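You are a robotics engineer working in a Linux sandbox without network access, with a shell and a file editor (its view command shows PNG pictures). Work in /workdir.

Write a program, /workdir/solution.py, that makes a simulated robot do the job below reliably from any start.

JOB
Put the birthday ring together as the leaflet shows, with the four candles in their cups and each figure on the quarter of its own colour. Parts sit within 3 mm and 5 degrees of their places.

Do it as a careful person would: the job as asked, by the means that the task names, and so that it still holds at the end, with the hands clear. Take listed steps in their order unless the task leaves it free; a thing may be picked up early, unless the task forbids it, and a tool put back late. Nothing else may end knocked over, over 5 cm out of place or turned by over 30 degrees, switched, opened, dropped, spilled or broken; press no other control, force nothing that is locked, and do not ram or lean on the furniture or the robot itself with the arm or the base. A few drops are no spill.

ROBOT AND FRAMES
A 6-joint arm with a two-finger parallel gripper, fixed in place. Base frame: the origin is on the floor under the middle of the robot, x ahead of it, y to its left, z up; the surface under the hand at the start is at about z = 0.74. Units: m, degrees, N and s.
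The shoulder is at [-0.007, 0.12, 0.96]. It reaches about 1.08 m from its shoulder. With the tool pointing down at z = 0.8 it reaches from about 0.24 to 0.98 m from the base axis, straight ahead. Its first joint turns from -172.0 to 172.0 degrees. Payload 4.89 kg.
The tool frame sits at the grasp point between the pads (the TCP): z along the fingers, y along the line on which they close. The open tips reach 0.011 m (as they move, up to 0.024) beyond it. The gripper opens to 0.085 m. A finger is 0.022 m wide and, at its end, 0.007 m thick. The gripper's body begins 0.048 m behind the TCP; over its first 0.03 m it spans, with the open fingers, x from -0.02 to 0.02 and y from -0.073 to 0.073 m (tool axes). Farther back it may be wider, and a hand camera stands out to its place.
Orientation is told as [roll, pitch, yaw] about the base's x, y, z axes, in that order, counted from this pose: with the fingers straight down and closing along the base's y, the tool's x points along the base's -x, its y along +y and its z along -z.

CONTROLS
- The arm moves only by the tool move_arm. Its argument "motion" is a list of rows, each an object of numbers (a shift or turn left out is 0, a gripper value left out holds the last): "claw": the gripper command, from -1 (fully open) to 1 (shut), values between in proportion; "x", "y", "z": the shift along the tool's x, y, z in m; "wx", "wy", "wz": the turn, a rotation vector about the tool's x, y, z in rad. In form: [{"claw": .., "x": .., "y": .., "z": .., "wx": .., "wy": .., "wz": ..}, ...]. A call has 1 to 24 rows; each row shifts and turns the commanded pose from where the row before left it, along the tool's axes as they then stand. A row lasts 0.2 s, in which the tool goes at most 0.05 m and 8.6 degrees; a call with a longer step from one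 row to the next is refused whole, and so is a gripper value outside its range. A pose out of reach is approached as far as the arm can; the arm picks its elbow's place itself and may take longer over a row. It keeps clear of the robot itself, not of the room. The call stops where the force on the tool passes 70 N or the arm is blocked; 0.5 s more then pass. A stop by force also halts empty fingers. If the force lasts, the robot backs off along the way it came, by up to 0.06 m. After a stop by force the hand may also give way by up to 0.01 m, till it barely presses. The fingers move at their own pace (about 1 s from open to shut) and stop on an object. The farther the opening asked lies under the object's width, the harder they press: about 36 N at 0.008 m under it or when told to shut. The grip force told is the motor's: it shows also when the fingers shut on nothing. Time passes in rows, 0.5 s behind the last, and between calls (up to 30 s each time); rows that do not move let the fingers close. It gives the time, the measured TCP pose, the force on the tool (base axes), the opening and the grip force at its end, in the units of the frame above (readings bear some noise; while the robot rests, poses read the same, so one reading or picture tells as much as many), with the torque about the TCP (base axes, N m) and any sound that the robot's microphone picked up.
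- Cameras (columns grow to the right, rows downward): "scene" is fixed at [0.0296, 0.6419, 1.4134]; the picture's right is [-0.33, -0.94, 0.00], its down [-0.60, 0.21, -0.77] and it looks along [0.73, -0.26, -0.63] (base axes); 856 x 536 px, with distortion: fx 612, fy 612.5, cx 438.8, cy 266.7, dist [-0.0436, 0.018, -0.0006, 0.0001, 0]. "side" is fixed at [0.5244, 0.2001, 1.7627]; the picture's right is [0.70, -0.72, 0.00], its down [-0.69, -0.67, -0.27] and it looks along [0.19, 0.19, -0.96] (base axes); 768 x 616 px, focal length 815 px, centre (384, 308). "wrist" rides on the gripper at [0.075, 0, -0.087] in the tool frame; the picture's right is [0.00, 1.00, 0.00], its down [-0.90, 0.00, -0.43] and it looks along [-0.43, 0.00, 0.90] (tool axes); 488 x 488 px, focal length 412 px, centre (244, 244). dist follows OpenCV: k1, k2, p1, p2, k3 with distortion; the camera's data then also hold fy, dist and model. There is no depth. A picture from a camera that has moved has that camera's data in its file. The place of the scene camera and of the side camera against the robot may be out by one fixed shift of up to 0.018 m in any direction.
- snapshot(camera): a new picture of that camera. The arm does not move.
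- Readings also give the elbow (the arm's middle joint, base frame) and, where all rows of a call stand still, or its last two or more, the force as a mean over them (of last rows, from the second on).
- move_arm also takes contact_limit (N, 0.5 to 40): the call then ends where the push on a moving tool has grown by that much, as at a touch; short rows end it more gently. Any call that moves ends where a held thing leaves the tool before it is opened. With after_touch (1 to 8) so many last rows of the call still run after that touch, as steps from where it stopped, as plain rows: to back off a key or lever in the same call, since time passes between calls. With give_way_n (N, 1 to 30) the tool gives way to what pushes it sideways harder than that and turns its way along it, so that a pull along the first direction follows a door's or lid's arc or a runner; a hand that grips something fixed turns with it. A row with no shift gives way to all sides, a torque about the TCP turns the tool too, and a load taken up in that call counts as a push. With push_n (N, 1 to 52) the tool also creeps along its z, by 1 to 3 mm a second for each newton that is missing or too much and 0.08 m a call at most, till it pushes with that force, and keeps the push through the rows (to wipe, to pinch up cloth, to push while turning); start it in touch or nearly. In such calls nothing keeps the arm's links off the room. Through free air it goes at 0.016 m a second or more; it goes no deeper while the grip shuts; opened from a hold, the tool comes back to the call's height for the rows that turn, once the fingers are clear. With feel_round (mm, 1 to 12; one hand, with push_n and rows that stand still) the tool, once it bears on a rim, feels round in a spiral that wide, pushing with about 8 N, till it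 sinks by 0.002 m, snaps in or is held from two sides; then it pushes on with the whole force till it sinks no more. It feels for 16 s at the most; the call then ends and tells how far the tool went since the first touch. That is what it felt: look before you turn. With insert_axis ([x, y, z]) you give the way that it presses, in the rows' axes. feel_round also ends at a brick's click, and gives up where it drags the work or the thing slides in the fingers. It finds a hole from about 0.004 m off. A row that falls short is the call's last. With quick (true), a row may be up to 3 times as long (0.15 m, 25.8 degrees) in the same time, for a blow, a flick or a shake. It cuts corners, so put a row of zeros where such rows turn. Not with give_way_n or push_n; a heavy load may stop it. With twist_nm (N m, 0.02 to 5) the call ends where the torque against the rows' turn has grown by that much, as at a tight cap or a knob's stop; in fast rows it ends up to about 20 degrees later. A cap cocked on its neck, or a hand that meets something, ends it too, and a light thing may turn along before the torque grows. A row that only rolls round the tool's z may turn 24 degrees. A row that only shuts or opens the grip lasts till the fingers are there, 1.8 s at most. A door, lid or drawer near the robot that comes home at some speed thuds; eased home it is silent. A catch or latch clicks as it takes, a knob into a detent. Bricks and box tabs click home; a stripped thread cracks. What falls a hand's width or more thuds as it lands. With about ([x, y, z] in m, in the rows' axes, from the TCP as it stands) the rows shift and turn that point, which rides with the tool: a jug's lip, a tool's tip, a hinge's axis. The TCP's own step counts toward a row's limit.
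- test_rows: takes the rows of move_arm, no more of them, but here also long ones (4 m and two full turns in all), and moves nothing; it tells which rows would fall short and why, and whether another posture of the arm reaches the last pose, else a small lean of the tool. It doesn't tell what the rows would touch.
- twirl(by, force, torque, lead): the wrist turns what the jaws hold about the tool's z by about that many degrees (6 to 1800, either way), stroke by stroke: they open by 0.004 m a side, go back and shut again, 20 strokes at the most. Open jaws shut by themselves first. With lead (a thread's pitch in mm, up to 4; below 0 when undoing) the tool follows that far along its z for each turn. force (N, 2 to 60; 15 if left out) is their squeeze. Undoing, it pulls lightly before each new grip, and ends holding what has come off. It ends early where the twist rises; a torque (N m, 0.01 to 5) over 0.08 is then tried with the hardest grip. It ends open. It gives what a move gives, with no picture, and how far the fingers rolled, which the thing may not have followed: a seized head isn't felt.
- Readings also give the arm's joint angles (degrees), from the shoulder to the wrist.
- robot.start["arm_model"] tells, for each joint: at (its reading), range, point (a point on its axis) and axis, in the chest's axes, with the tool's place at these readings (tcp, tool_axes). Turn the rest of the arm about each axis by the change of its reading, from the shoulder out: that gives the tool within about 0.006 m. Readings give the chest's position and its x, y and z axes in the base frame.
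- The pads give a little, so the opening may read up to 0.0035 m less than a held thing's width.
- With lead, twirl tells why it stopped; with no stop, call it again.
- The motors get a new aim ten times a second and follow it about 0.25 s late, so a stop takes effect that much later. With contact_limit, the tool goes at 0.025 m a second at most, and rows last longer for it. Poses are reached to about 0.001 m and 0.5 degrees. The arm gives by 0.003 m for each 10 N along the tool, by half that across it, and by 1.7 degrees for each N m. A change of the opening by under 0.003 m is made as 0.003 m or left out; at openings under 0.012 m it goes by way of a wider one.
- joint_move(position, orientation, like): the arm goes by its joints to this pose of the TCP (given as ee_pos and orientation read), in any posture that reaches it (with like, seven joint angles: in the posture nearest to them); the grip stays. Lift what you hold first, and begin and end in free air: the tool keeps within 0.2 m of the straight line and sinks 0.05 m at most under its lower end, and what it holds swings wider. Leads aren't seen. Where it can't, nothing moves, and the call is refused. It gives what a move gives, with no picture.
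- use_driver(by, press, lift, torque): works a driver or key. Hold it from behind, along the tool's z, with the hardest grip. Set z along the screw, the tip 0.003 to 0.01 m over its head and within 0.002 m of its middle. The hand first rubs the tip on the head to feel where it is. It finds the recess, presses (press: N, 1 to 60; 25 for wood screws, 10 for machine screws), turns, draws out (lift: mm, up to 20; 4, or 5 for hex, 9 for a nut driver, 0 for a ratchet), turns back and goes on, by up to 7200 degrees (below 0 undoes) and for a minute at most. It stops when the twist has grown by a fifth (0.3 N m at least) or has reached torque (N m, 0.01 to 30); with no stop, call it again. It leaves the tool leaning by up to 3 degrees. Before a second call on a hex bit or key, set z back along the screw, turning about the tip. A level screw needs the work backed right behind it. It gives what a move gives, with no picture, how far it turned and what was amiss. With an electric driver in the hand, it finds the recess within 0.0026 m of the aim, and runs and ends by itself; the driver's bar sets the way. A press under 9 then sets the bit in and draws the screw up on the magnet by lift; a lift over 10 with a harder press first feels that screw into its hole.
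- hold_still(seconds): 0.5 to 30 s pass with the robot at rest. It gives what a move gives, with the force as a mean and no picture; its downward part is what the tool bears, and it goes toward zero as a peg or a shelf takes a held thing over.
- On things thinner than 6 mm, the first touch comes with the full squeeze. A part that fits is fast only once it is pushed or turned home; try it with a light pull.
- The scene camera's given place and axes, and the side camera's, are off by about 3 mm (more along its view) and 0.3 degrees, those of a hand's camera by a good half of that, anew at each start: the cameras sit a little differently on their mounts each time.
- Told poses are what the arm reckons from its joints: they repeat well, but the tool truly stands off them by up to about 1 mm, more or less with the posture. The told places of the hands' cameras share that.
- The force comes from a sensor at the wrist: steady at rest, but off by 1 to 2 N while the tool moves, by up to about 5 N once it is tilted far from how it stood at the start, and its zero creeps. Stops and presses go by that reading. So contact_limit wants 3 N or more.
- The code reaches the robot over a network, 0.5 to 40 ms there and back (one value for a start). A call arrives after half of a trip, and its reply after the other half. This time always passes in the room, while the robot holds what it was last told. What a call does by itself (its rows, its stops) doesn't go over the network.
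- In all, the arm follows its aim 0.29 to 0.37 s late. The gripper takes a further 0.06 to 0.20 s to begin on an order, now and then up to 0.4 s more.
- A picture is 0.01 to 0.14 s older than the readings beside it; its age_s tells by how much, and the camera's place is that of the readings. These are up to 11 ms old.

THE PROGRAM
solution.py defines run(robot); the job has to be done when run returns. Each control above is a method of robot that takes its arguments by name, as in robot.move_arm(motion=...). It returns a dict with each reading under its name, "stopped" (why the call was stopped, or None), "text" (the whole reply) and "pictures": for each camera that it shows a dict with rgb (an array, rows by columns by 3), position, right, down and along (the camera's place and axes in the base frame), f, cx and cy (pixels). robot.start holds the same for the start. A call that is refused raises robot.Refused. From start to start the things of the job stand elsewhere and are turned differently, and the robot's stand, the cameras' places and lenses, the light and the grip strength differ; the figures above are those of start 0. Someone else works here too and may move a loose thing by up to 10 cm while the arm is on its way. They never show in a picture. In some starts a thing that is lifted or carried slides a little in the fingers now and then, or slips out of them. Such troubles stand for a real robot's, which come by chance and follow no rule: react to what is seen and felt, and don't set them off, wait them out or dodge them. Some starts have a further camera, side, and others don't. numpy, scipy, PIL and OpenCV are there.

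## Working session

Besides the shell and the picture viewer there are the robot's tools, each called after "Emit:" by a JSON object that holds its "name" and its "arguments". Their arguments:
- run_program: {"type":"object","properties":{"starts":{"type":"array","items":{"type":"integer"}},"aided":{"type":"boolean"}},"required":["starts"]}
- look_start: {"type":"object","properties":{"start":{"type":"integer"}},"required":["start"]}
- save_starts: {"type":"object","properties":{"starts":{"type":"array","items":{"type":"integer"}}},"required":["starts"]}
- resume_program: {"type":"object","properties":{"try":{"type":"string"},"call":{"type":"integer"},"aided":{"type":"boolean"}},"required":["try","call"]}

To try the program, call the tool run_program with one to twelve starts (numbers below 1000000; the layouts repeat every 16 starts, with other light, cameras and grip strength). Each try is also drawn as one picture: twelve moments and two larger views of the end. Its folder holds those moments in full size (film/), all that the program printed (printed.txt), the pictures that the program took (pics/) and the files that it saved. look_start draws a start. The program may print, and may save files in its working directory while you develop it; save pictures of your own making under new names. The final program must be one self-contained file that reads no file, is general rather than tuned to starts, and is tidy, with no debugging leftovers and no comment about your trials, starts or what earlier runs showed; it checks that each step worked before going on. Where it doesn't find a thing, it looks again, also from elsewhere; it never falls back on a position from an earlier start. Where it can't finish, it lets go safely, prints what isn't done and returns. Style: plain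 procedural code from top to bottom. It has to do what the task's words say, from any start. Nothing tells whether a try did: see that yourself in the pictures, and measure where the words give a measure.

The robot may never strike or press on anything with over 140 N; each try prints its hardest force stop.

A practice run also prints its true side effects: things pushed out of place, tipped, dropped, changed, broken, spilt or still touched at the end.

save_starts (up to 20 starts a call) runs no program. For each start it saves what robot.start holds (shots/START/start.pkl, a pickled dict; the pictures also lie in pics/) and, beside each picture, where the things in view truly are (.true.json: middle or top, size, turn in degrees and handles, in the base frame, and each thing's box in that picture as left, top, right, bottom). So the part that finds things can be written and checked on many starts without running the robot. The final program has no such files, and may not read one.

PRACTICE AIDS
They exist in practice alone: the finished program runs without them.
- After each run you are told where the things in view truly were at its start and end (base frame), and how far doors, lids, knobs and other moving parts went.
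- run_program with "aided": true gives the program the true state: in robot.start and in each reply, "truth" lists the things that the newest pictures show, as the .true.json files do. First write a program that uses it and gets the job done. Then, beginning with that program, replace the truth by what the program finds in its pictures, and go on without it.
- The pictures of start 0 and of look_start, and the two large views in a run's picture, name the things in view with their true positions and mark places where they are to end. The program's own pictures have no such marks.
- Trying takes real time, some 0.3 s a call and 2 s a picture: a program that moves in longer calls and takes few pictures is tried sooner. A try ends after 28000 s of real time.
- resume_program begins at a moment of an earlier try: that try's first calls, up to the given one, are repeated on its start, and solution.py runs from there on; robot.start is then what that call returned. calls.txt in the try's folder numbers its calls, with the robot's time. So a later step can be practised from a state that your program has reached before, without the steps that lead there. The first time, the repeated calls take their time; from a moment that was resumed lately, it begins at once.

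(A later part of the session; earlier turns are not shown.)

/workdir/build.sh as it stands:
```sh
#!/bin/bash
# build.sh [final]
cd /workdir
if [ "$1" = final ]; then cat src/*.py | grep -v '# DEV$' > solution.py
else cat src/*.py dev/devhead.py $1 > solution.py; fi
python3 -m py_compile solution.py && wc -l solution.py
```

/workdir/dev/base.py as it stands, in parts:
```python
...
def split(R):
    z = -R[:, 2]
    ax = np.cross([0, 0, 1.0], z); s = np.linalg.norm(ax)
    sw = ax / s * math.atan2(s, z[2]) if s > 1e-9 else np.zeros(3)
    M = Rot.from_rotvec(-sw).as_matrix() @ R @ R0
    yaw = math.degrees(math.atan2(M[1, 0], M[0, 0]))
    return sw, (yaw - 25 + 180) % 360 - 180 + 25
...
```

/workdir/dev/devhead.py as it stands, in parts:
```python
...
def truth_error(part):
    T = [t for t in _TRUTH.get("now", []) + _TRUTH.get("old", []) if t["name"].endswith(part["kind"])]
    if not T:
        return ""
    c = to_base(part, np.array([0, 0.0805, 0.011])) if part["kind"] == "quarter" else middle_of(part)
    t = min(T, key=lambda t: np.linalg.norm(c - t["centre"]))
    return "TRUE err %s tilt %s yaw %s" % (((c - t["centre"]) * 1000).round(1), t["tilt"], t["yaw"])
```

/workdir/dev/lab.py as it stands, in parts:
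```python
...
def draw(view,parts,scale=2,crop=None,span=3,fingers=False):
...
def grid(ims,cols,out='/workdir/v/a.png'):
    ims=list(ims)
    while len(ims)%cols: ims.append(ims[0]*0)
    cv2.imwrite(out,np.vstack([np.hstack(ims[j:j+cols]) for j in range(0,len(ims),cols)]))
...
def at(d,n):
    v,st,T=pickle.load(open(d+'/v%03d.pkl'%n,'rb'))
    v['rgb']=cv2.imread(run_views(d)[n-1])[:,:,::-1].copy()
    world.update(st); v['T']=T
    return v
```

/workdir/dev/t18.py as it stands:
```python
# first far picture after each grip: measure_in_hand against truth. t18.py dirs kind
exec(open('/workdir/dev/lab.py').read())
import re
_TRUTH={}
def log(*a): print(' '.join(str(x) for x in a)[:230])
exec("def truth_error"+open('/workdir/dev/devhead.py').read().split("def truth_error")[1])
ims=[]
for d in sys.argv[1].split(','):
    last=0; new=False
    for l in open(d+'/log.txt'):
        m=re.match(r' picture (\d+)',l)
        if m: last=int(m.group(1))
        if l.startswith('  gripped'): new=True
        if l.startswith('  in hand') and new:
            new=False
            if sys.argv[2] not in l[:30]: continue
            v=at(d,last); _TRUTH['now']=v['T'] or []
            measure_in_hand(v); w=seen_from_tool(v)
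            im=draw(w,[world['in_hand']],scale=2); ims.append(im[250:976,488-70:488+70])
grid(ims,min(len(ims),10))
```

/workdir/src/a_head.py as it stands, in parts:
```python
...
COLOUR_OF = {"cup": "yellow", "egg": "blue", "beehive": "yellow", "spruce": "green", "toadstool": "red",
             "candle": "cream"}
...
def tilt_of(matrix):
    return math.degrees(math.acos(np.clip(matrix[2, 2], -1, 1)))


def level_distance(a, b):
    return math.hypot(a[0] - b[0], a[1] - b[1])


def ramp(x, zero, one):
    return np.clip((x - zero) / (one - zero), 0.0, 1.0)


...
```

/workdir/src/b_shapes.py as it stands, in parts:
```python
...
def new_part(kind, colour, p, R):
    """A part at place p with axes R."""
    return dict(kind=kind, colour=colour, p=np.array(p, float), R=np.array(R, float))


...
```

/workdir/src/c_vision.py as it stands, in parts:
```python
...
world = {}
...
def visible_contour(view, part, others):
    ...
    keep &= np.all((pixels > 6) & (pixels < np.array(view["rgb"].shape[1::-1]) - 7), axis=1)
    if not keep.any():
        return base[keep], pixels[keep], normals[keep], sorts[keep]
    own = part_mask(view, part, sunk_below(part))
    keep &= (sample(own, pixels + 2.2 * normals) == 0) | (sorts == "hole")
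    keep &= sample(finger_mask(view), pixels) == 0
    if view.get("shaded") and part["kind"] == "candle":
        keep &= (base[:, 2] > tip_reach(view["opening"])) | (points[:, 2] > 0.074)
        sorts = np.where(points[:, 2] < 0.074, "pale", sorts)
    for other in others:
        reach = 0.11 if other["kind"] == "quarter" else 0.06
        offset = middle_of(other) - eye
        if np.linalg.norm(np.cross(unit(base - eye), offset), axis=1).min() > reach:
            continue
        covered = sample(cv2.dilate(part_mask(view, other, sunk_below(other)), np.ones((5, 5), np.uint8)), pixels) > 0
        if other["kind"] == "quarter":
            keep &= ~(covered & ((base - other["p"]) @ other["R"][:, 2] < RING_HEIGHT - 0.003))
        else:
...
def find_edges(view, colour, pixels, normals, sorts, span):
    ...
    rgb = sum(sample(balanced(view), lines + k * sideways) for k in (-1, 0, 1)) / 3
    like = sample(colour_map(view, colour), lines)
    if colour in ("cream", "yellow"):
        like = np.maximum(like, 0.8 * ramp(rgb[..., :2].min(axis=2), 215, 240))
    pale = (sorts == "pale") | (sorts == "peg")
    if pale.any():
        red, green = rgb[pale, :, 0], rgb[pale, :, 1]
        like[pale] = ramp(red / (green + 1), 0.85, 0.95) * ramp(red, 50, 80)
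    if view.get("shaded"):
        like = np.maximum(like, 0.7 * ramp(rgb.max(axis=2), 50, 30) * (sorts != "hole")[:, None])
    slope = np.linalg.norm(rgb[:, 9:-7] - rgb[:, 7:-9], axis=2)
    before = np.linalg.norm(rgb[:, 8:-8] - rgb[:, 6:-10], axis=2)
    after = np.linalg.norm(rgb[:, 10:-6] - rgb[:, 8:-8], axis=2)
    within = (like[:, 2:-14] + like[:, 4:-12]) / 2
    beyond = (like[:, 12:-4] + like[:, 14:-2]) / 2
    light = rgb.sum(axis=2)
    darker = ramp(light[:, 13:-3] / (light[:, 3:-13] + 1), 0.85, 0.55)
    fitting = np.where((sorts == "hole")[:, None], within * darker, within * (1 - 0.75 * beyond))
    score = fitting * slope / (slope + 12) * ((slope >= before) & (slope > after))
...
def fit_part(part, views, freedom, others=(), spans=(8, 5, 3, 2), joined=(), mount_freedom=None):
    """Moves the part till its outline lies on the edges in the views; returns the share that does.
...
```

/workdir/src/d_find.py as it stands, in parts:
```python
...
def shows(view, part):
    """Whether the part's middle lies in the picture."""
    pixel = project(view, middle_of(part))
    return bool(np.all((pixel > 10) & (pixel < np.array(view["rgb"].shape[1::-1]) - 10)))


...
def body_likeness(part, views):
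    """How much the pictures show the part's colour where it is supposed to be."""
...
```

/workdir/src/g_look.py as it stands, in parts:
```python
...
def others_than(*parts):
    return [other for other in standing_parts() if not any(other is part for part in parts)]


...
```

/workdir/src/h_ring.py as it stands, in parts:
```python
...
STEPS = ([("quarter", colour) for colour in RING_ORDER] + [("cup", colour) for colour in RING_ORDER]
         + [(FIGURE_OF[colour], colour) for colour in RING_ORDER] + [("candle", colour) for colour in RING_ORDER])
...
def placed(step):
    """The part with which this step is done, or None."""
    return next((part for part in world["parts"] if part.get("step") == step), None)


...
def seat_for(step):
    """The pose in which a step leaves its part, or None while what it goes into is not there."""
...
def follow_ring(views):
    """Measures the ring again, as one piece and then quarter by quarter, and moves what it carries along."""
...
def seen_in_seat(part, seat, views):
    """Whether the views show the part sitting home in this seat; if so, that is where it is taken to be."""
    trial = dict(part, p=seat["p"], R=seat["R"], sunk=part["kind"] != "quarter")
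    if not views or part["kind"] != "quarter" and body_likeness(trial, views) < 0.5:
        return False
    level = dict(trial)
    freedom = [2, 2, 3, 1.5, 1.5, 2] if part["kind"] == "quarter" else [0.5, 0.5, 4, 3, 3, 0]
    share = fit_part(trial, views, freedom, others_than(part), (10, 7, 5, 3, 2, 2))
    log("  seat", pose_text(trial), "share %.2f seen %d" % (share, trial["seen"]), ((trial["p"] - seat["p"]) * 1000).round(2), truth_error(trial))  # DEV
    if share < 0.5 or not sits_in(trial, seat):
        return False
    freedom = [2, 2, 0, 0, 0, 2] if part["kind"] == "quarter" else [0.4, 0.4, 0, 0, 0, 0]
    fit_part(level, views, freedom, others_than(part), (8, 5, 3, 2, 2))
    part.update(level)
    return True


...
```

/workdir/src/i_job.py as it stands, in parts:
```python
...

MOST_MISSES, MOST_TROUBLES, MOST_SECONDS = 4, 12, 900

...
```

```bash
cd /workdir && cat > dev/ed.py <<'E'
def sub(f,a,b,n=1):
    f='/workdir/src/'+f
    s=open(f).read(); assert s.count(a)>=1,(f,a); open(f,'w').write(s.replace(a,b) if n==0 else s.replace(a,b,n))
def between(f,a,b,new):
    f='/workdir/src/'+f
    s=open(f).read(); i=s.index(a); j=s.index(b,i) if b else len(s); open(f,'w').write(s[:i]+new+s[j:])
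E
python3 - <<'E'
exec(open('/workdir/dev/ed.py').read())
sub('c_vision.py','''        sorts = np.where(points[:, 2] < 0.074, "pale", sorts)
''','')
sub('c_vision.py','''    if view.get("shaded"):
        like = np.maximum(like, 0.7 * ramp(rgb.max(axis=2), 50, 30) * (sorts != "hole")[:, None])
''','''    if view.get("shaded") and colour == "cream":
        like = np.maximum(ramp(rgb[..., 0] / (rgb[..., 1] + 1), 0.78, 0.9), ramp(rgb.max(axis=2), 50, 30))
    elif view.get("shaded"):
        like = np.maximum(like, 0.7 * ramp(rgb.max(axis=2), 50, 30) * (sorts != "hole")[:, None])
''')
E
python3 dev/t18.py runs/013_start3,runs/013_start13,runs/013_start5,runs/013_start6 candle; python3 dev/t18.py runs/013_start3,runs/013_start13,runs/013_start5,runs/013_start6 " " | grep -v candle | cut -c10-200 | awk '{print}' | sed 's/TRUE err//; s/  */ /g' | cut -c1-170
```

```text
  in hand candle kept 0.99 seen 88 [ 0.66 -0.11 74.92] [ 0.11  0.07 -0.  ] TRUE err [-0.8 -0.1  0.2] tilt 0 yaw -63.0 | free 0.99 [ 1.5  -0.12 72.62] [ 0.15 -1.11  0.  ] apart 0.7 
  in hand candle kept 1.00 seen 83 [-0.58 -0.21 73.79] [-0.19  0.08  0.  ] TRUE err [-0.1  0.9  0.2] tilt 0 yaw -46.0 | free 1.00 [ 0.22 -0.14 71.74] [-0.21 -0.99 -0.  ] apart 0.7 
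  in hand candle kept 0.99 seen 89 [ 0.63  0.15 74.95] [-0.67  0.01  0.  ] TRUE err [-1.   1.1  0.2] tilt 1 yaw 126.0 | free 0.99 [ 1.57  0.31 72.71] [-0.76 -1.09 -0.02] apart 4.0 
  in hand candle kept 1.00 seen 85 [ 0.16 -0.66 73.89] [-0.   -0.02 -0.  ] TRUE err [-0.3  0.8 -0.4] tilt 0 yaw 126.0 | free 1.00 [ 1.04 -0.52 71.98] [-0.08 -1.01 -0.  ] apart 2.8 
  in hand candle kept 0.92 seen 91 [ 0.98  0.2  74.89] [-0.27  0.04  0.  ] TRUE err [ 0.4 -0.1  0.4] tilt 1 yaw 153.0 | free 1.00 [ 2.03  0.4  72.46] [-0.33 -1.16 -0.01] apart 1.6 
  in hand candle kept 1.00 seen 90 [ 0.45 -0.29 75.41] [-0.13 -0.08  0.  ] TRUE err [-0.4  0.4 -0. ] tilt 1 yaw 153.0 | free 0.99 [ 1.34 -0.13 73.36] [-0.19 -1.14 -0.  ] apart 1.8 
  in hand candle kept 1.00 seen 88 [ 0.2  -0.18 74.82] [0.05 0.06 0.  ] TRUE err [0.1 0.6 0.4] tilt 0 yaw -40.0 | free 0.98 [ 1.19 -0.33 72.34] [ 0.12 -1.28  0.  ] apart 1.0 
  in hand candle kept 0.98 seen 85 [ 0.31  0.1  73.38] [-0.19  0.05 -0.  ] TRUE err [ 0.   0.4 -0.5] tilt 0 yaw -42.0 | free 0.98 [ 1.31  0.24 70.64] [-0.31 -1.42 -0.01] apart 1.0 
 red quarter kept 0.76 seen 139 [ 0.59 -27.28 24.93] [0. 0.08 0.36] [-3. 0.6 0. ] tilt 0 yaw -52.0 | free 0.84 [ 0.46 -27.38 24.34] [ 0.36 -0.3 0.37] apart 4.8 
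 yellow quarter kept 0.96 seen 131 [ -0.07 -25.91 24.19] [ 0. -0.07 0.09] [-0.9 -0.2 -0. ] tilt 0 yaw 38.0 | free 0.97 [ -0.14 -25.97 24.09] [ 0.18 -0.34 0.06] apart 1.4 
 green quarter kept 0.95 seen 125 [ 0.17 -25.92 24.67] [ 0. -0.05 -0.32] [-0.5 0.2 0.9] tilt 0 yaw 128.0 | free 0.94 [ 0.11 -25.99 24.56] [ 0.23 -0.21 -0.33] apart 3.2 
 blue quarter kept 0.96 seen 118 [ -0.18 -25.85 23.49] [-0. -0.05 -0.2 ] [-0.8 0.3 0.7] tilt 0 yaw -142.0 | free 0.96 [ -0.27 -25.79 23.51] [-0.1 -0.25 -0.25] apart 1.0 
 cup kept 0.85 seen 73 [-0.46 -0.22 41.59] [-0.01 0.03 -0. ] [ 0.1 -0.1 -0.3] tilt 0 yaw -77.0 | free 0.94 [-1.7 -0.2 43.02] [ 0.1 -1.41 0.01] apart 0.8 
 cup kept 0.83 seen 71 [-0.07 -0.09 41.79] [-0.04 -0.01 0. ] [-0.6 0.5 -0.3] tilt 0 yaw -167.0 | free 0.97 [-1.22 -0.11 43.1 ] [-0.05 -1.5 -0. ] apart 3.4 
 cup kept 0.87 seen 71 [-0.43 -0.32 42.22] [ 0.02 -0.01 -0. ] [ 0.1 0.4 -0.2] tilt 0 yaw -76.0 | free 0.94 [-1.42 -0.33 43.24] [ 0.12 -1.3 0.01] apart 2.3 
 cup kept 0.85 seen 73 [ 0.3 -0.1 42.57] [-0. 0.06 -0. ] [-0.6 1. -0.4] tilt 0 yaw 13.0 | free 0.96 [-0.92 -0.1 44.02] [ 0.08 -1.24 -0. ] apart 2.2 
 toadstool kept 0.90 seen 103 [-0.51 -0.51 50.03] [ 0.13 -0.11 -0. ] [-0.8 0.8 0.7] tilt 0 yaw 177.0 | free 0.94 [-1.22 -0.23 50.24] [-0.21 -0.9 -0.01] apart 1.2 
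 beehive kept 0.86 seen 85 [ 0.1 0.06 40.61] [-0.08 -0.08 0. ] [-0. 0. 0.5] tilt 0 yaw -138.0 | free 0.86 [-0.17 0.06 40.7 ] [-0.06 -0.59 -0. ] apart 0.7 
 spruce kept 0.85 seen 117 [-0.34 -0.33 38.97] [-0.17 0. -0. ] [0.3 0.4 1.2] tilt 0 yaw 1.0 | free 0.87 [-0.5 -0.29 38.58] [-0.21 -0.64 -0.01] apart 2.4 
 egg kept 0.84 seen 108 [-0.57 -0.12 42.64] [-0.07 -0.01 0. ] [-0.7 0.9 -0.1] tilt 0 yaw 41.0 | free 0.88 [-0.55 -0.12 40.87] [-0.11 -2.18 -0.01] apart 1.9 
 red quarter kept 0.77 seen 134 [ -0.06 -26.4 24.37] [ 0. -0.05 0.13] [-1.7 0.2 0. ] tilt 0 yaw -60.0 | free 0.82 [ -0.13 -26.41 24.78] [ 0.3 -0.37 -0.03] apart 2.1 
 yellow quarter kept 0.94 seen 137 [ -0.42 -26.09 25.13] [-0. -0.03 0.17] [-0.2 0.4 -0.2] tilt 0 yaw 30.0 | free 0.96 [ -0.44 -26.15 25.05] [ 0.18 -0.07 0.17] apart 0.6 
 green quarter kept 0.91 seen 140 [ 0.2 -26.15 24.44] [-0. -0.03 0.04] [-1. 1. -0.2] tilt 0 yaw 120.0 | free 0.91 [ 0.17 -26.18 24.46] [ 0.12 -0.1 0.01] apart 1.0 
 blue quarter kept 0.89 seen 141 [ -0.08 -25.97 24.82] [ 0. -0.04 0.04] [-1.4 0.9 -0.6] tilt 0 yaw -150.0 | free 0.94 [ -0.14 -26. 24.97] [ 0.14 -0.11 -0.02] apart 1.6 
 cup kept 0.88 seen 74 [ 0.29 -0.2 42.26] [-0.01 0.09 0. ] [-1.1 0.2 0.4] tilt 0 yaw 95.0 | free 0.95 [-0.97 -0.26 43.93] [ 0.05 -0.99 -0. ] apart 1.8 
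 cup kept 0.95 seen 73 [-0.37 -0.17 41.84] [-0.03 0.06 -0. ] [-1. 0.4 0.5] tilt 0 yaw -176.0 | free 0.96 [-1.64 -0.21 43.35] [-0.07 -1.21 -0.01] apart 2.8 
 cup kept 0.86 seen 72 [-0.54 -0.08 41.73] [-0.03 0.07 -0. ] [ 0.1 0. -0.1] tilt 0 yaw -85.0 | free 0.83 [-1.22 -0.19 42.66] [-0.04 -0.15 -0. ] apart 3.0 
 cup kept 0.95 seen 75 [-0.57 -0.21 42.31] [ 0.02 0.08 -0. ] [-0.7 1.2 -0.4] tilt 0 yaw 5.0 | free 0.99 [-1.91 -0.19 43.96] [ 0.12 -1.04 0. ] apart 1.9 
 toadstool kept 0.83 seen 103 [-0.24 -0.46 50.03] [ 0.07 -0.19 -0. ] [-0.6 1.4 1. ] tilt 0 yaw 171.0 | free 0.88 [-0.79 -0.35 50.43] [-0.06 -0.64 -0. ] apart 0.7 
 beehive kept 0.94 seen 84 [-1.15 -0.02 39.53] [-0.01 -0.12 0. ] [-0. -0.4 0.7] tilt 0 yaw -146.0 | free 0.95 [-1.62 0.06 39.75] [-0.13 -0.62 -0. ] apart 0.9 
 spruce kept 0.83 seen 122 [-0.29 -0.36 40.2 ] [ 0.06 -0.28 0. ] [-0. 0.9 0.1] tilt 0 yaw 7.0 | free 0.83 [-0.59 -0.36 40.09] [ 0.07 -0.8 0. ] apart 1.4 
 egg kept 0.89 seen 109 [-0.19 -0.14 42.41] [-0.02 -0.01 0. ] [-1. 1. 0.2] tilt 0 yaw 35.0 | free 0.87 [-0.5 -0.16 41.19] [-0.08 -2.1 -0. ] apart 2.5 
 red quarter kept 0.55 seen 134 [ 0.5 -28.43 24.29] [-0. 0.01 0.47] [-0.6 -2.9 0.2] tilt 0 yaw -33.0 | free 0.84 [ 0.12 -28.01 26.01] [ 0.21 -0.24 -0.29] apart 6.3 SLID
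 yellow quarter kept 0.95 seen 142 [ 0.4 -25.71 23.58] [-0. 0.04 0.02] [-0.5 -0. 0.2] tilt 0 yaw 57.0 | free 0.96 [ 0.37 -25.76 23.76] [0.08 0.02 0. ] apart 1.4 
 green quarter kept 0.70 seen 189 [ 0.22 26.33 31.74] [-0. -0.07 -0.21] [ 1. -0.8 0.7] tilt 0 yaw 148.0 | free 0.84 [ 0.22 26.34 32.21] [-0.3 -0.42 -0.17] apart 0.9 
 blue quarter kept 0.89 seen 131 [ 0.29 -25.68 25.05] [ 0. -0.02 -0.44] [-0.3 0.2 0.6] tilt 0 yaw -122.0 | free 0.90 [ 0.28 -25.76 25.24] [ 0.2 0.02 -0.44] apart 1.7 
 cup kept 0.84 seen 73 [-0.37 -0.11 41.87] [-0.06 0.01 -0. ] [ 0. -0.3 0.4] tilt 0 yaw 126.0 | free 0.94 [-1.65 -0. 43.38] [-0.14 -0.58 -0. ] apart 1.3 
 cup kept 0.95 seen 76 [-0.45 0.12 43.25] [ 0.01 0.04 -0. ] [ 0.5 -0.8 -0.4] tilt 0 yaw -146.0 | free 0.99 [-1.59 0.06 44.54] [-0.04 -1.14 -0. ] apart 1.8 
 cup kept 0.95 seen 78 [-0.03 -0.1 42.77] [-0. 0.02 -0. ] [ 0.3 -0.4 0.4] tilt 0 yaw -55.0 | free 0.97 [-1.36 -0.06 44.37] [-0.09 -0.95 -0. ] apart 0.6 
 cup kept 0.94 seen 79 [-0.21 0.19 42.88] [ 0.03 0.05 -0. ] [-0.3 -0.1 -0.1] tilt 0 yaw 35.0 | free 0.95 [-1.77 0.07 44.73] [-0. -1.19 0. ] apart 1.0 
 toadstool kept 0.85 seen 105 [ 0.48 0.01 51.3 ] [-0.03 -0.15 0. ] [0.3 0.7 0.8] tilt 0 yaw -162.0 | free 0.88 [-0.11 -0.03 51.8 ] [-0. -0.55 0. ] apart 1.0 
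 beehive kept 0.86 seen 85 [ 0.31 0.16 40.47] [-0.14 -0.07 0. ] [0.3 0.1 0.9] tilt 0 yaw -115.0 | free 0.84 [-0.08 0.06 40.85] [ 0.15 -0.32 0. ] apart 1.0 
 spruce kept 0.87 seen 129 [-0.01 -0.12 41.57] [ 0.02 -0.33 -0. ] [ 0.5 -0.2 1.4] tilt 0 yaw 32.0 | free 0.88 [-0.35 -0.12 41.68] [ 0.03 -0.69 0. ] apart 2.1 
 egg kept 0.90 seen 107 [ 0.02 0.2 42.67] [-0.03 0.01 -0. ] [ 0.1 -0.1 0.1] tilt 0 yaw 79.0 | free 0.83 [-0.16 0.18 41.55] [ 0.04 -1.65 0. ] apart 2.0 
 red quarter kept 0.53 seen 137 [ -0.15 -25.2 25.24] [ 0. 0. -0.26] [ 0.1 0.9 -0.4] tilt 0 yaw -48.0 | free 0.92 [ -0.62 -25.7 22.4 ] [ 0.47 -0.65 0.44] apart 8.2 SLID
 yellow quarter kept 0.98 seen 125 [ 0.19 -25.8 24.09] [ 0. -0.01 -0. ] [0.6 0.6 0.2] tilt 0 yaw 43.0 | free 0.98 [ 0.18 -25.85 24.05] [ 0.14 -0.05 0. ] apart 3.8 
 green quarter kept 0.83 seen 42 [-21.15 -31.22 33.33] [ 0. -0.05 0.26] [0.4 0.8 0.2] tilt 0 yaw 132.0 | free 0.85 [-21.15 -31.26 33.19] [ 0.18 -0.12 0.14] apart 2.8 
 blue quarter kept 0.84 seen 135 [ 0.66 -25.8 24.94] [ 0. 0.01 -0.07] [0.2 0.2 0.5] tilt 0 yaw -138.0 | free 0.88 [ 0.58 -25.8 25.2 ] [ 0.3 -0.1 -0.23] apart 2.7 
 cup kept 0.85 seen 73 [-0.75 -0.14 41.29] [-0.03 0.01 -0. ] [1.3 0.3 0.2] tilt 0 yaw -70.0 | free 0.87 [-1.79 0. 42.43] [ 0.07 -0.62 -0. ] apart 1.1 
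 cup kept 0.92 seen 76 [-0.14 0.02 41.97] [ 0.01 -0.03 -0. ] [ 1.1 -0.1 -0.7] tilt 0 yaw -160.0 | free 0.99 [-1.09 -0.02 42.92] [ 0.02 -1.28 -0. ] apart 1.3 
 cup kept 0.88 seen 75 [ 0.03 -0.16 41.59] [0.03 0.06 0. ] [ 0.7 0.6 -0.2] tilt 0 yaw -70.0 | free 0.97 [-0.85 -0.18 42.64] [ 0.02 -0.63 -0. ] apart 1.4 
 cup kept 0.93 seen 75 [-0.05 0.11 41.96] [ 0.03 0.03 -0. ] [ 0.1 1.4 -0.1] tilt 0 yaw 20.0 | free 0.97 [-1.15 0.01 43.21] [ 0.13 -0.88 0. ] apart 1.0 
 toadstool kept 0.86 seen 103 [-0.09 -0.07 50.68] [ 0.04 -0.15 -0. ] [-0.3 0.4 0. ] tilt 0 yaw -176.0 | free 0.93 [-0.43 -0.07 51.09] [ 0.05 -0.35 0. ] apart 0.6 
 beehive kept 0.89 seen 88 [ 0.12 0.21 41.28] [-0.01 -0.02 0. ] [1.3 0.2 0.5] tilt 0 yaw -131.0 | free 0.89 [-0.13 0.18 41.09] [ 0.03 -0.75 0. ] apart 1.8 
 spruce kept 0.83 seen 123 [-0.01 -0.09 39.32] [ 0.09 -0.22 -0. ] [0.4 0.5 0.8] tilt 0 yaw 19.0 | free 0.74 [-0.04 -0.1 39.69] [ 0.1 0.11 -0. ] apart 1.7 
 egg kept 0.79 seen 106 [ 0.32 0.14 42.93] [-0.09 0.05 -0. ] [-0. 1.3 0.1] tilt 1 yaw 65.0 | free 0.84 [ 0.35 0.29 41.49] [-0.42 -1.71 -0.03] apart 2.2 
```

```bash
cd /workdir && cat > dev/t20.py <<'E'
# seat check on 'after' pictures and on the empty seats in them
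exec(open('/workdir/dev/lab.py').read())
import re
_TRUTH={}
out=[]
def log(*a): out.append(' '.join(str(x) for x in a))
def truth_error(p): return ''
def check(part,seat,v):
    trial=dict(part,p=seat['p'],R=seat['R'],sunk=True); b=body_likeness(trial,[v])
    s=fit_part(trial,[v],[0.5,0.5,4,3,3,0],others_than(part),(10,7,5,3,2,2))
    return '%.2f/%.2f/%d/%+.1f/%.0f'%(b,s,trial['seen'],(trial['p'][2]-seat['p'][2])*1000,tilt_of(trial['R']))
ims=[]
for d in sys.argv[1].split(','):
    step=None; armed=False; res={}; emp={}
    for l in open(d+'/log.txt'):
        if l.startswith('STEP'): step=eval(l[5:l.index(')')+1])
        if l.startswith('SET'): armed=True
        if l.startswith('TROUBLE'): armed=False
        m=re.match(r' picture (\d+)',l)
        if m and armed:
            armed=False
            if step[0]=='quarter': continue
            v=at(d,int(m.group(1)))
            if world['held'] is not None: continue
            follow_ring([v]); seat=seat_for(step)
            part=min((p for p in world['parts'] if p['kind']==step[0]),key=lambda p:level_distance(p['p'],seat['p']))
            res.setdefault(step[0],[]).append(check(part,seat,v))
            if step[0]=='candle': ims.append(draw(v,[dict(part,p=seat['p'],R=seat['R'],sunk=True)]+others_than(part),scale=1.4,crop=130))
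            for st in STEPS[4:]:
                if st!=step and placed(st) is None and seat_for(st) is not None:
                    s=seat_for(st); q=new_part(st[0],COLOUR_OF[st[0]],s['p'],s['R'])
                    if shows(v,q):
                        c=check(q,s,v)
                        if float(c[:4])>0.25: emp.setdefault(st[0]+st[1][0],[]).append(c)
    print(d,res); print('  empty',{k:sorted(v,key=lambda c:-float(c[5:9]))[:2] for k,v in emp.items()})
grid(ims,4)
E
python3 dev/t20.py runs/013_start3,runs/013_start13,runs/013_start5,runs/013_start6
```

```text
runs/013_start3 {'cup': ['0.58/1.00/127/-0.4/1', '0.48/0.86/127/-0.5/1', '0.59/1.00/127/-0.2/1', '0.68/1.00/127/+0.3/0'], 'toadstool': ['0.92/0.90/139/-0.4/0'], 'beehive': ['0.94/0.91/191/+0.4/0'], 'spruce': ['1.00/0.83/161/+0.6/1'], 'egg': ['0.55/0.83/156/+0.0/1'], 'candle': ['0.58/0.78/162/+0.3/0', '0.57/0.77/155/+0.5/0']}
  empty {'toadstoolr': ['0.64/0.01/137/-0.5/0', '1.00/0.00/94/+0.0/0'], 'eggb': ['0.79/0.03/156/-1.7/0', '0.97/0.03/118/-0.8/0'], 'beehivey': ['0.95/0.03/104/+1.7/0', '0.95/0.00/114/+0.0/0'], 'spruceg': ['0.95/0.00/98/-0.0/0', '0.95/0.00/94/-0.0/0']}
runs/013_start13 {'cup': ['0.66/1.00/127/-0.3/0', '0.54/0.85/127/-0.1/0', '0.58/1.00/127/+0.6/0', '0.68/1.00/127/+0.1/0'], 'toadstool': ['0.93/0.79/136/-0.1/0'], 'beehive': ['0.92/0.76/189/+0.6/0'], 'spruce': ['1.00/0.76/161/+0.6/0'], 'egg': ['0.99/0.96/158/+0.4/2'], 'candle': ['0.05/0.03/168/-0.1/0', '0.55/0.88/165/+0.9/1']}
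  empty {'toadstoolr': ['0.94/0.01/91/-0.9/0', '1.00/0.00/93/+0.0/0'], 'eggb': ['0.96/0.01/110/-1.0/0', '0.98/0.00/111/-0.0/0'], 'beehivey': ['0.94/0.04/107/+1.7/0', '0.98/0.00/113/+0.0/0'], 'spruceg': ['0.95/0.00/101/+0.0/0', '0.95/0.00/92/+0.0/0']}
runs/013_start5 {'cup': ['0.67/1.00/127/+0.5/0', '0.47/1.00/127/-0.2/1', '0.64/1.00/127/+0.3/0', '0.70/1.00/127/+0.6/0'], 'toadstool': ['0.96/0.84/135/-0.2/0'], 'beehive': ['0.92/0.91/191/+0.7/1'], 'spruce': ['1.00/0.76/162/+0.7/1'], 'egg': ['0.95/0.92/159/+0.4/2'], 'candle': ['0.56/0.89/160/+0.1/0']}
  empty {'toadstoolr': ['0.93/0.02/95/+1.0/0', '1.00/0.00/98/-0.0/0'], 'eggb': ['0.98/0.04/111/-1.6/0', '0.93/0.00/107/-0.0/0'], 'beehivey': ['0.97/0.03/104/+1.6/0', '0.96/0.00/134/+0.0/0'], 'spruceg': ['0.94/0.02/106/-1.1/0', '0.97/0.00/118/+0.0/0']}
runs/013_start6 {'cup': ['0.65/1.00/127/-0.0/1', '0.51/1.00/127/-0.5/0', '0.62/1.00/127/+0.6/0', '0.68/1.00/127/+0.9/0'], 'toadstool': ['0.92/0.82/137/-0.6/1'], 'beehive': ['0.91/0.80/179/+0.3/0'], 'spruce': ['1.00/0.65/161/-0.1/0'], 'egg': ['1.00/0.92/158/+0.3/2'], 'candle': ['0.39/0.66/166/+0.6/0', '0.03/0.03/169/+0.0/0']}
  empty {'toadstoolr': ['0.57/0.01/134/-0.0/0', '1.00/0.00/97/+0.0/0'], 'eggb': ['0.98/0.04/111/-0.5/0', '0.84/0.03/138/-2.3/0'], 'beehivey': ['0.95/0.03/117/+1.3/0', '0.96/0.00/141/+0.0/0'], 'spruceg': ['0.95/0.02/104/-0.6/0', '0.98/0.00/104/+0.0/0']}
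```

View /workdir/v/a.png

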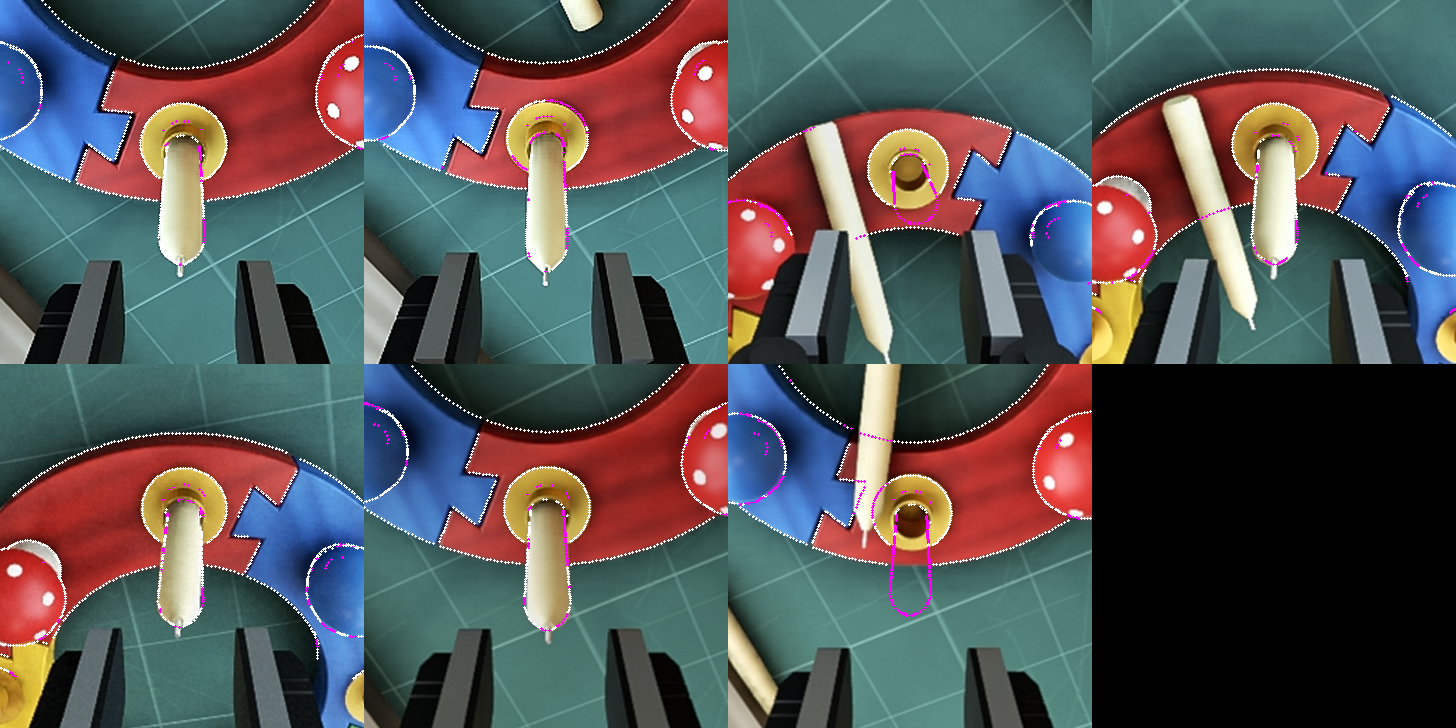

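```bash
cd /workdir && python3 - <<'E'
exec(open('/workdir/dev/ed.py').read())
sub('h_ring.py','body_likeness(trial, views) < 0.5','body_likeness(trial, views) < 0.2')
sub('i_job.py','4, 12, 900','4, 12, 1000')
E
./build.sh
```

```text
1916 solution.py
```

Emit:
{"name": "run_program", "arguments": {"starts": [3,0,4,9,11], "aided": true}}

```text
start 3: the program ran to its end; ended at 693 s after 376 calls; force stops 0; side effects: none; picture: runs/014_start3/film.png
truly, at the start (base frame, m): ring quarter middle [0.705, 0.516, 0.751], turned -52.0 degrees; candle cup middle [0.452, 0.513, 0.758], turned -47.0 degrees; birthday candle middle [0.703, 0.262, 0.794], turned -45.0 degrees; wooden toadstool middle [0.761, 0.21, 0.773], turned -45.0 degrees; ring quarter middle [0.427, 0.666, 0.77], turned -47.0 degrees; candle cup middle [0.499, 0.557, 0.758], turned -47.0 degrees; birthday candle middle [0.748, 0.308, 0.794], turned -45.0 degrees; wooden beehive middle [0.336, 0.642, 0.771], turned -47.0 degrees; ring quarter middle [0.889, 0.268, 0.77], turned -45.0 degrees; candle cup middle [0.545, 0.601, 0.758], turned -47.0 degrees; birthday candle middle [0.793, 0.353, 0.794], turned -45.0 degrees; wooden spruce middle [0.826, 0.147, 0.782], turned -45.0 degrees; ring quarter middle [0.492, 0.728, 0.77], turned -47.0 degrees; candle cup middle [0.592, 0.645, 0.758], turned -47.0 degrees; birthday candle middle [0.838, 0.399, 0.794], turned -45.0 degrees; wooden egg middle [0.394, 0.58, 0.772], turned -47.0 degrees
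truly, at the end (base frame, m): ring quarter middle [0.581, 0.381, 0.751], turned -54.0 degrees; candle cup middle [0.536, 0.245, 0.761], turned 14.0 degrees; birthday candle middle [0.494, 0.422, 0.801], turned -139.0 degrees; wooden toadstool middle [0.563, 0.411, 0.776], turned 177.0 degrees; ring quarter middle [0.468, 0.399, 0.751], turned 36.0 degrees; candle cup middle [0.428, 0.312, 0.761], turned -79.0 degrees; birthday candle middle [0.536, 0.245, 0.801], turned 46.0 degrees; wooden beehive middle [0.438, 0.381, 0.774], turned -139.0 degrees; ring quarter middle [0.45, 0.286, 0.751], turned 126.0 degrees; candle cup middle [0.494, 0.422, 0.761], turned -169.0 degrees; birthday candle middle [0.428, 0.312, 0.801], turned -59.0 degrees; wooden spruce middle [0.468, 0.256, 0.785], turned 2.0 degrees; ring quarter middle [0.562, 0.268, 0.751], turned -144.0 degrees; candle cup middle [0.603, 0.355, 0.761], turned -79.0 degrees; birthday candle middle [0.602, 0.355, 0.801], turned -61.0 degrees; wooden egg middle [0.592, 0.285, 0.776], turned 43.0 degrees
The ring is finished.

start 0: the program ran to its end; ended at 734 s after 404 calls; force stops 0; side effects: none; picture: runs/014_start0/film.png
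truly, at the start (base frame, m): ring quarter middle [0.822, 0.441, 0.751], turned -49.0 degrees; candle cup middle [0.567, 0.478, 0.758], turned -45.0 degrees; birthday candle middle [0.801, 0.234, 0.794], turned -46.0 degrees; wooden toadstool middle [0.858, 0.181, 0.773], turned -46.0 degrees; ring quarter middle [0.538, 0.63, 0.77], turned -45.0 degrees; candle cup middle [0.612, 0.523, 0.758], turned -45.0 degrees; birthday candle middle [0.847, 0.279, 0.794], turned -46.0 degrees; wooden beehive middle [0.448, 0.603, 0.771], turned -45.0 degrees; ring quarter middle [0.987, 0.236, 0.77], turned -46.0 degrees; candle cup middle [0.658, 0.569, 0.758], turned -45.0 degrees; birthday candle middle [0.893, 0.323, 0.794], turned -46.0 degrees; wooden spruce middle [0.781, 0.127, 0.777], turned -31.0 degrees; ring quarter middle [0.601, 0.693, 0.77], turned -45.0 degrees; candle cup middle [0.703, 0.614, 0.758], turned -45.0 degrees; birthday candle middle [0.938, 0.368, 0.794], turned -46.0 degrees; wooden egg middle [0.508, 0.543, 0.772], turned -45.0 degrees
truly, at the end (base frame, m): ring quarter middle [0.679, 0.35, 0.751], turned -49.0 degrees; candle cup middle [0.643, 0.214, 0.761], turned 20.0 degrees; birthday candle middle [0.703, 0.326, 0.801], turned -43.0 degrees; wooden toadstool middle [0.659, 0.378, 0.776], turned 179.0 degrees; ring quarter middle [0.564, 0.36, 0.751], turned 39.0 degrees; candle cup middle [0.53, 0.272, 0.761], turned -66.0 degrees; birthday candle middle [0.59, 0.384, 0.801], turned -136.0 degrees; wooden beehive middle [0.536, 0.341, 0.774], turned -135.0 degrees; ring quarter middle [0.554, 0.247, 0.751], turned 130.0 degrees; candle cup middle [0.59, 0.384, 0.761], turned -165.0 degrees; birthday candle middle [0.53, 0.272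, 0.801], turned -45.0 degrees; wooden spruce middle [0.574, 0.22, 0.785], turned 17.0 degrees; ring quarter middle [0.669, 0.237, 0.751], turned -141.0 degrees; candle cup middle [0.703, 0.326, 0.761], turned -72.0 degrees; birthday candle middle [0.643, 0.214, 0.801], turned 34.0 degrees; wooden egg middle [0.697, 0.257, 0.776], turned 64.0 degrees
Trouble: the candle does not sit home.
The ring is finished.

start 4: the program ran to its end; ended at 716 s after 398 calls; force stops 0; side effects: none; picture: runs/014_start4/film.png
truly, at the start (base frame, m): ring quarter middle [0.7, 0.46, 0.751], turned -76.0 degrees; candle cup middle [0.457, 0.439, 0.758], turned -44.0 degrees; birthday candle middle [0.725, 0.178, 0.794], turned -45.0 degrees; wooden toadstool middle [0.659, 0.006, 0.755], turned -50.0 degrees; ring quarter middle [0.426, 0.591, 0.77], turned -44.0 degrees; candle cup middle [0.502, 0.485, 0.758], turned -44.0 degrees; birthday candle middle [0.771, 0.223, 0.794], turned -45.0 degrees; wooden beehive middle [0.336, 0.563, 0.771], turned -44.0 degrees; ring quarter middle [0.911, 0.183, 0.77], turned -45.0 degrees; candle cup middle [0.547, 0.531, 0.758], turned -44.0 degrees; birthday candle middle [0.816, 0.269, 0.794], turned -45.0 degrees; wooden spruce middle [0.847, 0.062, 0.782], turned -45.0 degrees; ring quarter middle [0.489, 0.655, 0.77], turned -44.0 degrees; candle cup middle [0.591, 0.577, 0.758], turned -44.0 degrees; birthday candle middle [0.861, 0.314, 0.794], turned -45.0 degrees; wooden egg middle [0.397, 0.504, 0.772], turned -44.0 degrees
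truly, at the end (base frame, m): ring quarter middle [0.63, 0.291, 0.751], turned -77.0 degrees; candle cup middle [0.536, 0.183, 0.761], turned 0.0 degrees; birthday candle middle [0.64, 0.258, 0.801], turned 111.0 degrees; wooden toadstool middle [0.625, 0.326, 0.776], turned 115.0 degrees; ring quarter middle [0.532, 0.351, 0.751], turned 14.0 degrees; candle cup middle [0.462, 0.286, 0.761], turned -98.0 degrees; birthday candle middle [0.565, 0.363, 0.801], turned -159.0 degrees; wooden beehive middle [0.498, 0.346, 0.774], turned -158.0 degrees; ring quarter middle [0.472, 0.253, 0.751], turned 103.0 degrees; candle cup middle [0.565, 0.362, 0.761], turned 172.0 degrees; birthday candle middle [0.462, 0.287, 0.801], turned -69.0 degrees; wooden spruce middle [0.478, 0.219, 0.785], turned -9.0 degrees; ring quarter middle [0.569, 0.193, 0.751], turned -166.0 degrees; candle cup middle [0.64, 0.258, 0.761], turned 82.0 degrees; birthday candle middle [0.536, 0.183, 0.801], turned 20.0 degrees; wooden egg middle [0.604, 0.199, 0.776], turned 37.0 degrees
The ring is finished.

start 9: the program ran to its end; ended at 1021 s after 564 calls; force stops 0; side effects: none; picture: runs/014_start9/film.png
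truly, at the start (base frame, m): ring quarter middle [0.772, 0.427, 0.751], turned -56.0 degrees; candle cup middle [0.532, 0.443, 0.758], turned -45.0 degrees; birthday candle middle [0.796, 0.178, 0.794], turned -45.0 degrees; wooden toadstool middle [0.854, 0.126, 0.773], turned -45.0 degrees; ring quarter middle [0.502, 0.594, 0.77], turned -45.0 degrees; candle cup middle [0.577, 0.488, 0.758], turned -45.0 degrees; birthday candle middle [0.841, 0.223, 0.794], turned -45.0 degrees; wooden beehive middle [0.412, 0.568, 0.771], turned -45.0 degrees; ring quarter middle [0.982, 0.183, 0.77], turned -45.0 degrees; candle cup middle [0.622, 0.533, 0.758], turned -45.0 degrees; birthday candle middle [0.887, 0.269, 0.794], turned -45.0 degrees; wooden spruce middle [0.918, 0.062, 0.782], turned -45.0 degrees; ring quarter middle [0.566, 0.658, 0.77], turned -45.0 degrees; candle cup middle [0.708, 0.619, 0.753], turned -39.0 degrees; birthday candle middle [0.932, 0.314, 0.794], turned -45.0 degrees; wooden egg middle [0.472, 0.508, 0.772], turned -45.0 degrees
truly, at the end (base frame, m): ring quarter middle [0.662, 0.293, 0.751], turned -58.0 degrees; candle cup middle [0.608, 0.161, 0.761], turned 12.0 degrees; birthday candle middle [0.796, 0.178, 0.794], turned -45.0 degrees; wooden toadstool middle [0.646, 0.324, 0.776], turned 175.0 degrees; ring quarter middle [0.55, 0.318, 0.751], turned 32.0 degrees; candle cup middle [0.505, 0.235, 0.761], turned -81.0 degrees; birthday candle middle [0.683, 0.265, 0.801], turned -51.0 degrees; wooden beehive middle [0.519, 0.302, 0.774], turned -140.0 degrees; ring quarter middle [0.525, 0.207, 0.751], turned 122.0 degrees; candle cup middle [0.578, 0.339, 0.761], turned -170.0 degrees; birthday candle middle [0.578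, 0.339, 0.801], turned -141.0 degrees; wooden spruce middle [0.541, 0.176, 0.785], turned 11.0 degrees; ring quarter middle [0.636, 0.182, 0.751], turned -148.0 degrees; candle cup middle [0.683, 0.266, 0.761], turned -58.0 degrees; birthday candle middle [0.932, 0.314, 0.794], turned -45.0 degrees; wooden egg middle [0.667, 0.198, 0.776], turned 55.0 degrees
Trouble: the red quarter is not where it was.
Trouble: the red quarter is not between the fingers.
Trouble: the red quarter is not between the fingers.
Trouble: the red quarter does not sit home.
Not done: the candle on the green quarter, the candle on the blue quarter.

start 11: the program ran to its end; ended at 736 s after 408 calls; force stops 0; side effects: none; picture: runs/014_start11/film.png
truly, at the start (base frame, m): ring quarter middle [0.693, 0.532, 0.751], turned -54.0 degrees; candle cup middle [0.457, 0.512, 0.758], turned -42.0 degrees; birthday candle middle [0.721, 0.247, 0.794], turned -48.0 degrees; wooden toadstool middle [0.777, 0.193, 0.773], turned -48.0 degrees; ring quarter middle [0.419, 0.662, 0.77], turned -42.0 degrees; candle cup middle [0.5, 0.56, 0.758], turned -42.0 degrees; birthday candle middle [0.768, 0.291, 0.794], turned -48.0 degrees; wooden beehive middle [0.331, 0.631, 0.771], turned -42.0 degrees; ring quarter middle [0.907, 0.244, 0.77], turned -48.0 degrees; candle cup middle [0.542, 0.608, 0.758], turned -42.0 degrees; birthday candle middle [0.816, 0.334, 0.794], turned -48.0 degrees; wooden spruce middle [0.837, 0.126, 0.782], turned -48.0 degrees; ring quarter middle [0.479, 0.729, 0.77], turned -42.0 degrees; candle cup middle [0.632, 0.662, 0.754], turned -142.0 degrees; birthday candle middle [0.863, 0.377, 0.794], turned -48.0 degrees; wooden egg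 middle [0.394, 0.574, 0.772], turned -42.0 degrees
truly, at the end (base frame, m): ring quarter middle [0.586, 0.358, 0.751], turned -54.0 degrees; candle cup middle [0.541, 0.223, 0.761], turned 18.0 degrees; birthday candle middle [0.609, 0.332, 0.801], turned -50.0 degrees; wooden toadstool middle [0.568, 0.388, 0.776], turned 174.0 degrees; ring quarter middle [0.472, 0.377, 0.751], turned 36.0 degrees; candle cup middle [0.433, 0.29, 0.761], turned -73.0 degrees; birthday candle middle [0.499, 0.4, 0.801], turned -140.0 degrees; wooden beehive middle [0.443, 0.359, 0.774], turned -135.0 degrees; ring quarter middle [0.455, 0.264, 0.751], turned 126.0 degrees; candle cup middle [0.499, 0.399, 0.761], turned -165.0 degrees; birthday candle middle [0.541, 0.223, 0.801], turned 42.0 degrees; wooden spruce middle [0.473, 0.234, 0.785], turned -3.0 degrees; ring quarter middle [0.568, 0.246, 0.751], turned -144.0 degrees; candle cup middle [0.608, 0.332, 0.761], turned -175.0 degrees; birthday candle middle [0.433, 0.29, 0.801], turned -64.0 degrees; wooden egg middle [0.598, 0.263, 0.776], turned 47.0 degrees
Trouble: the candle does not sit home.
The ring is finished.
```

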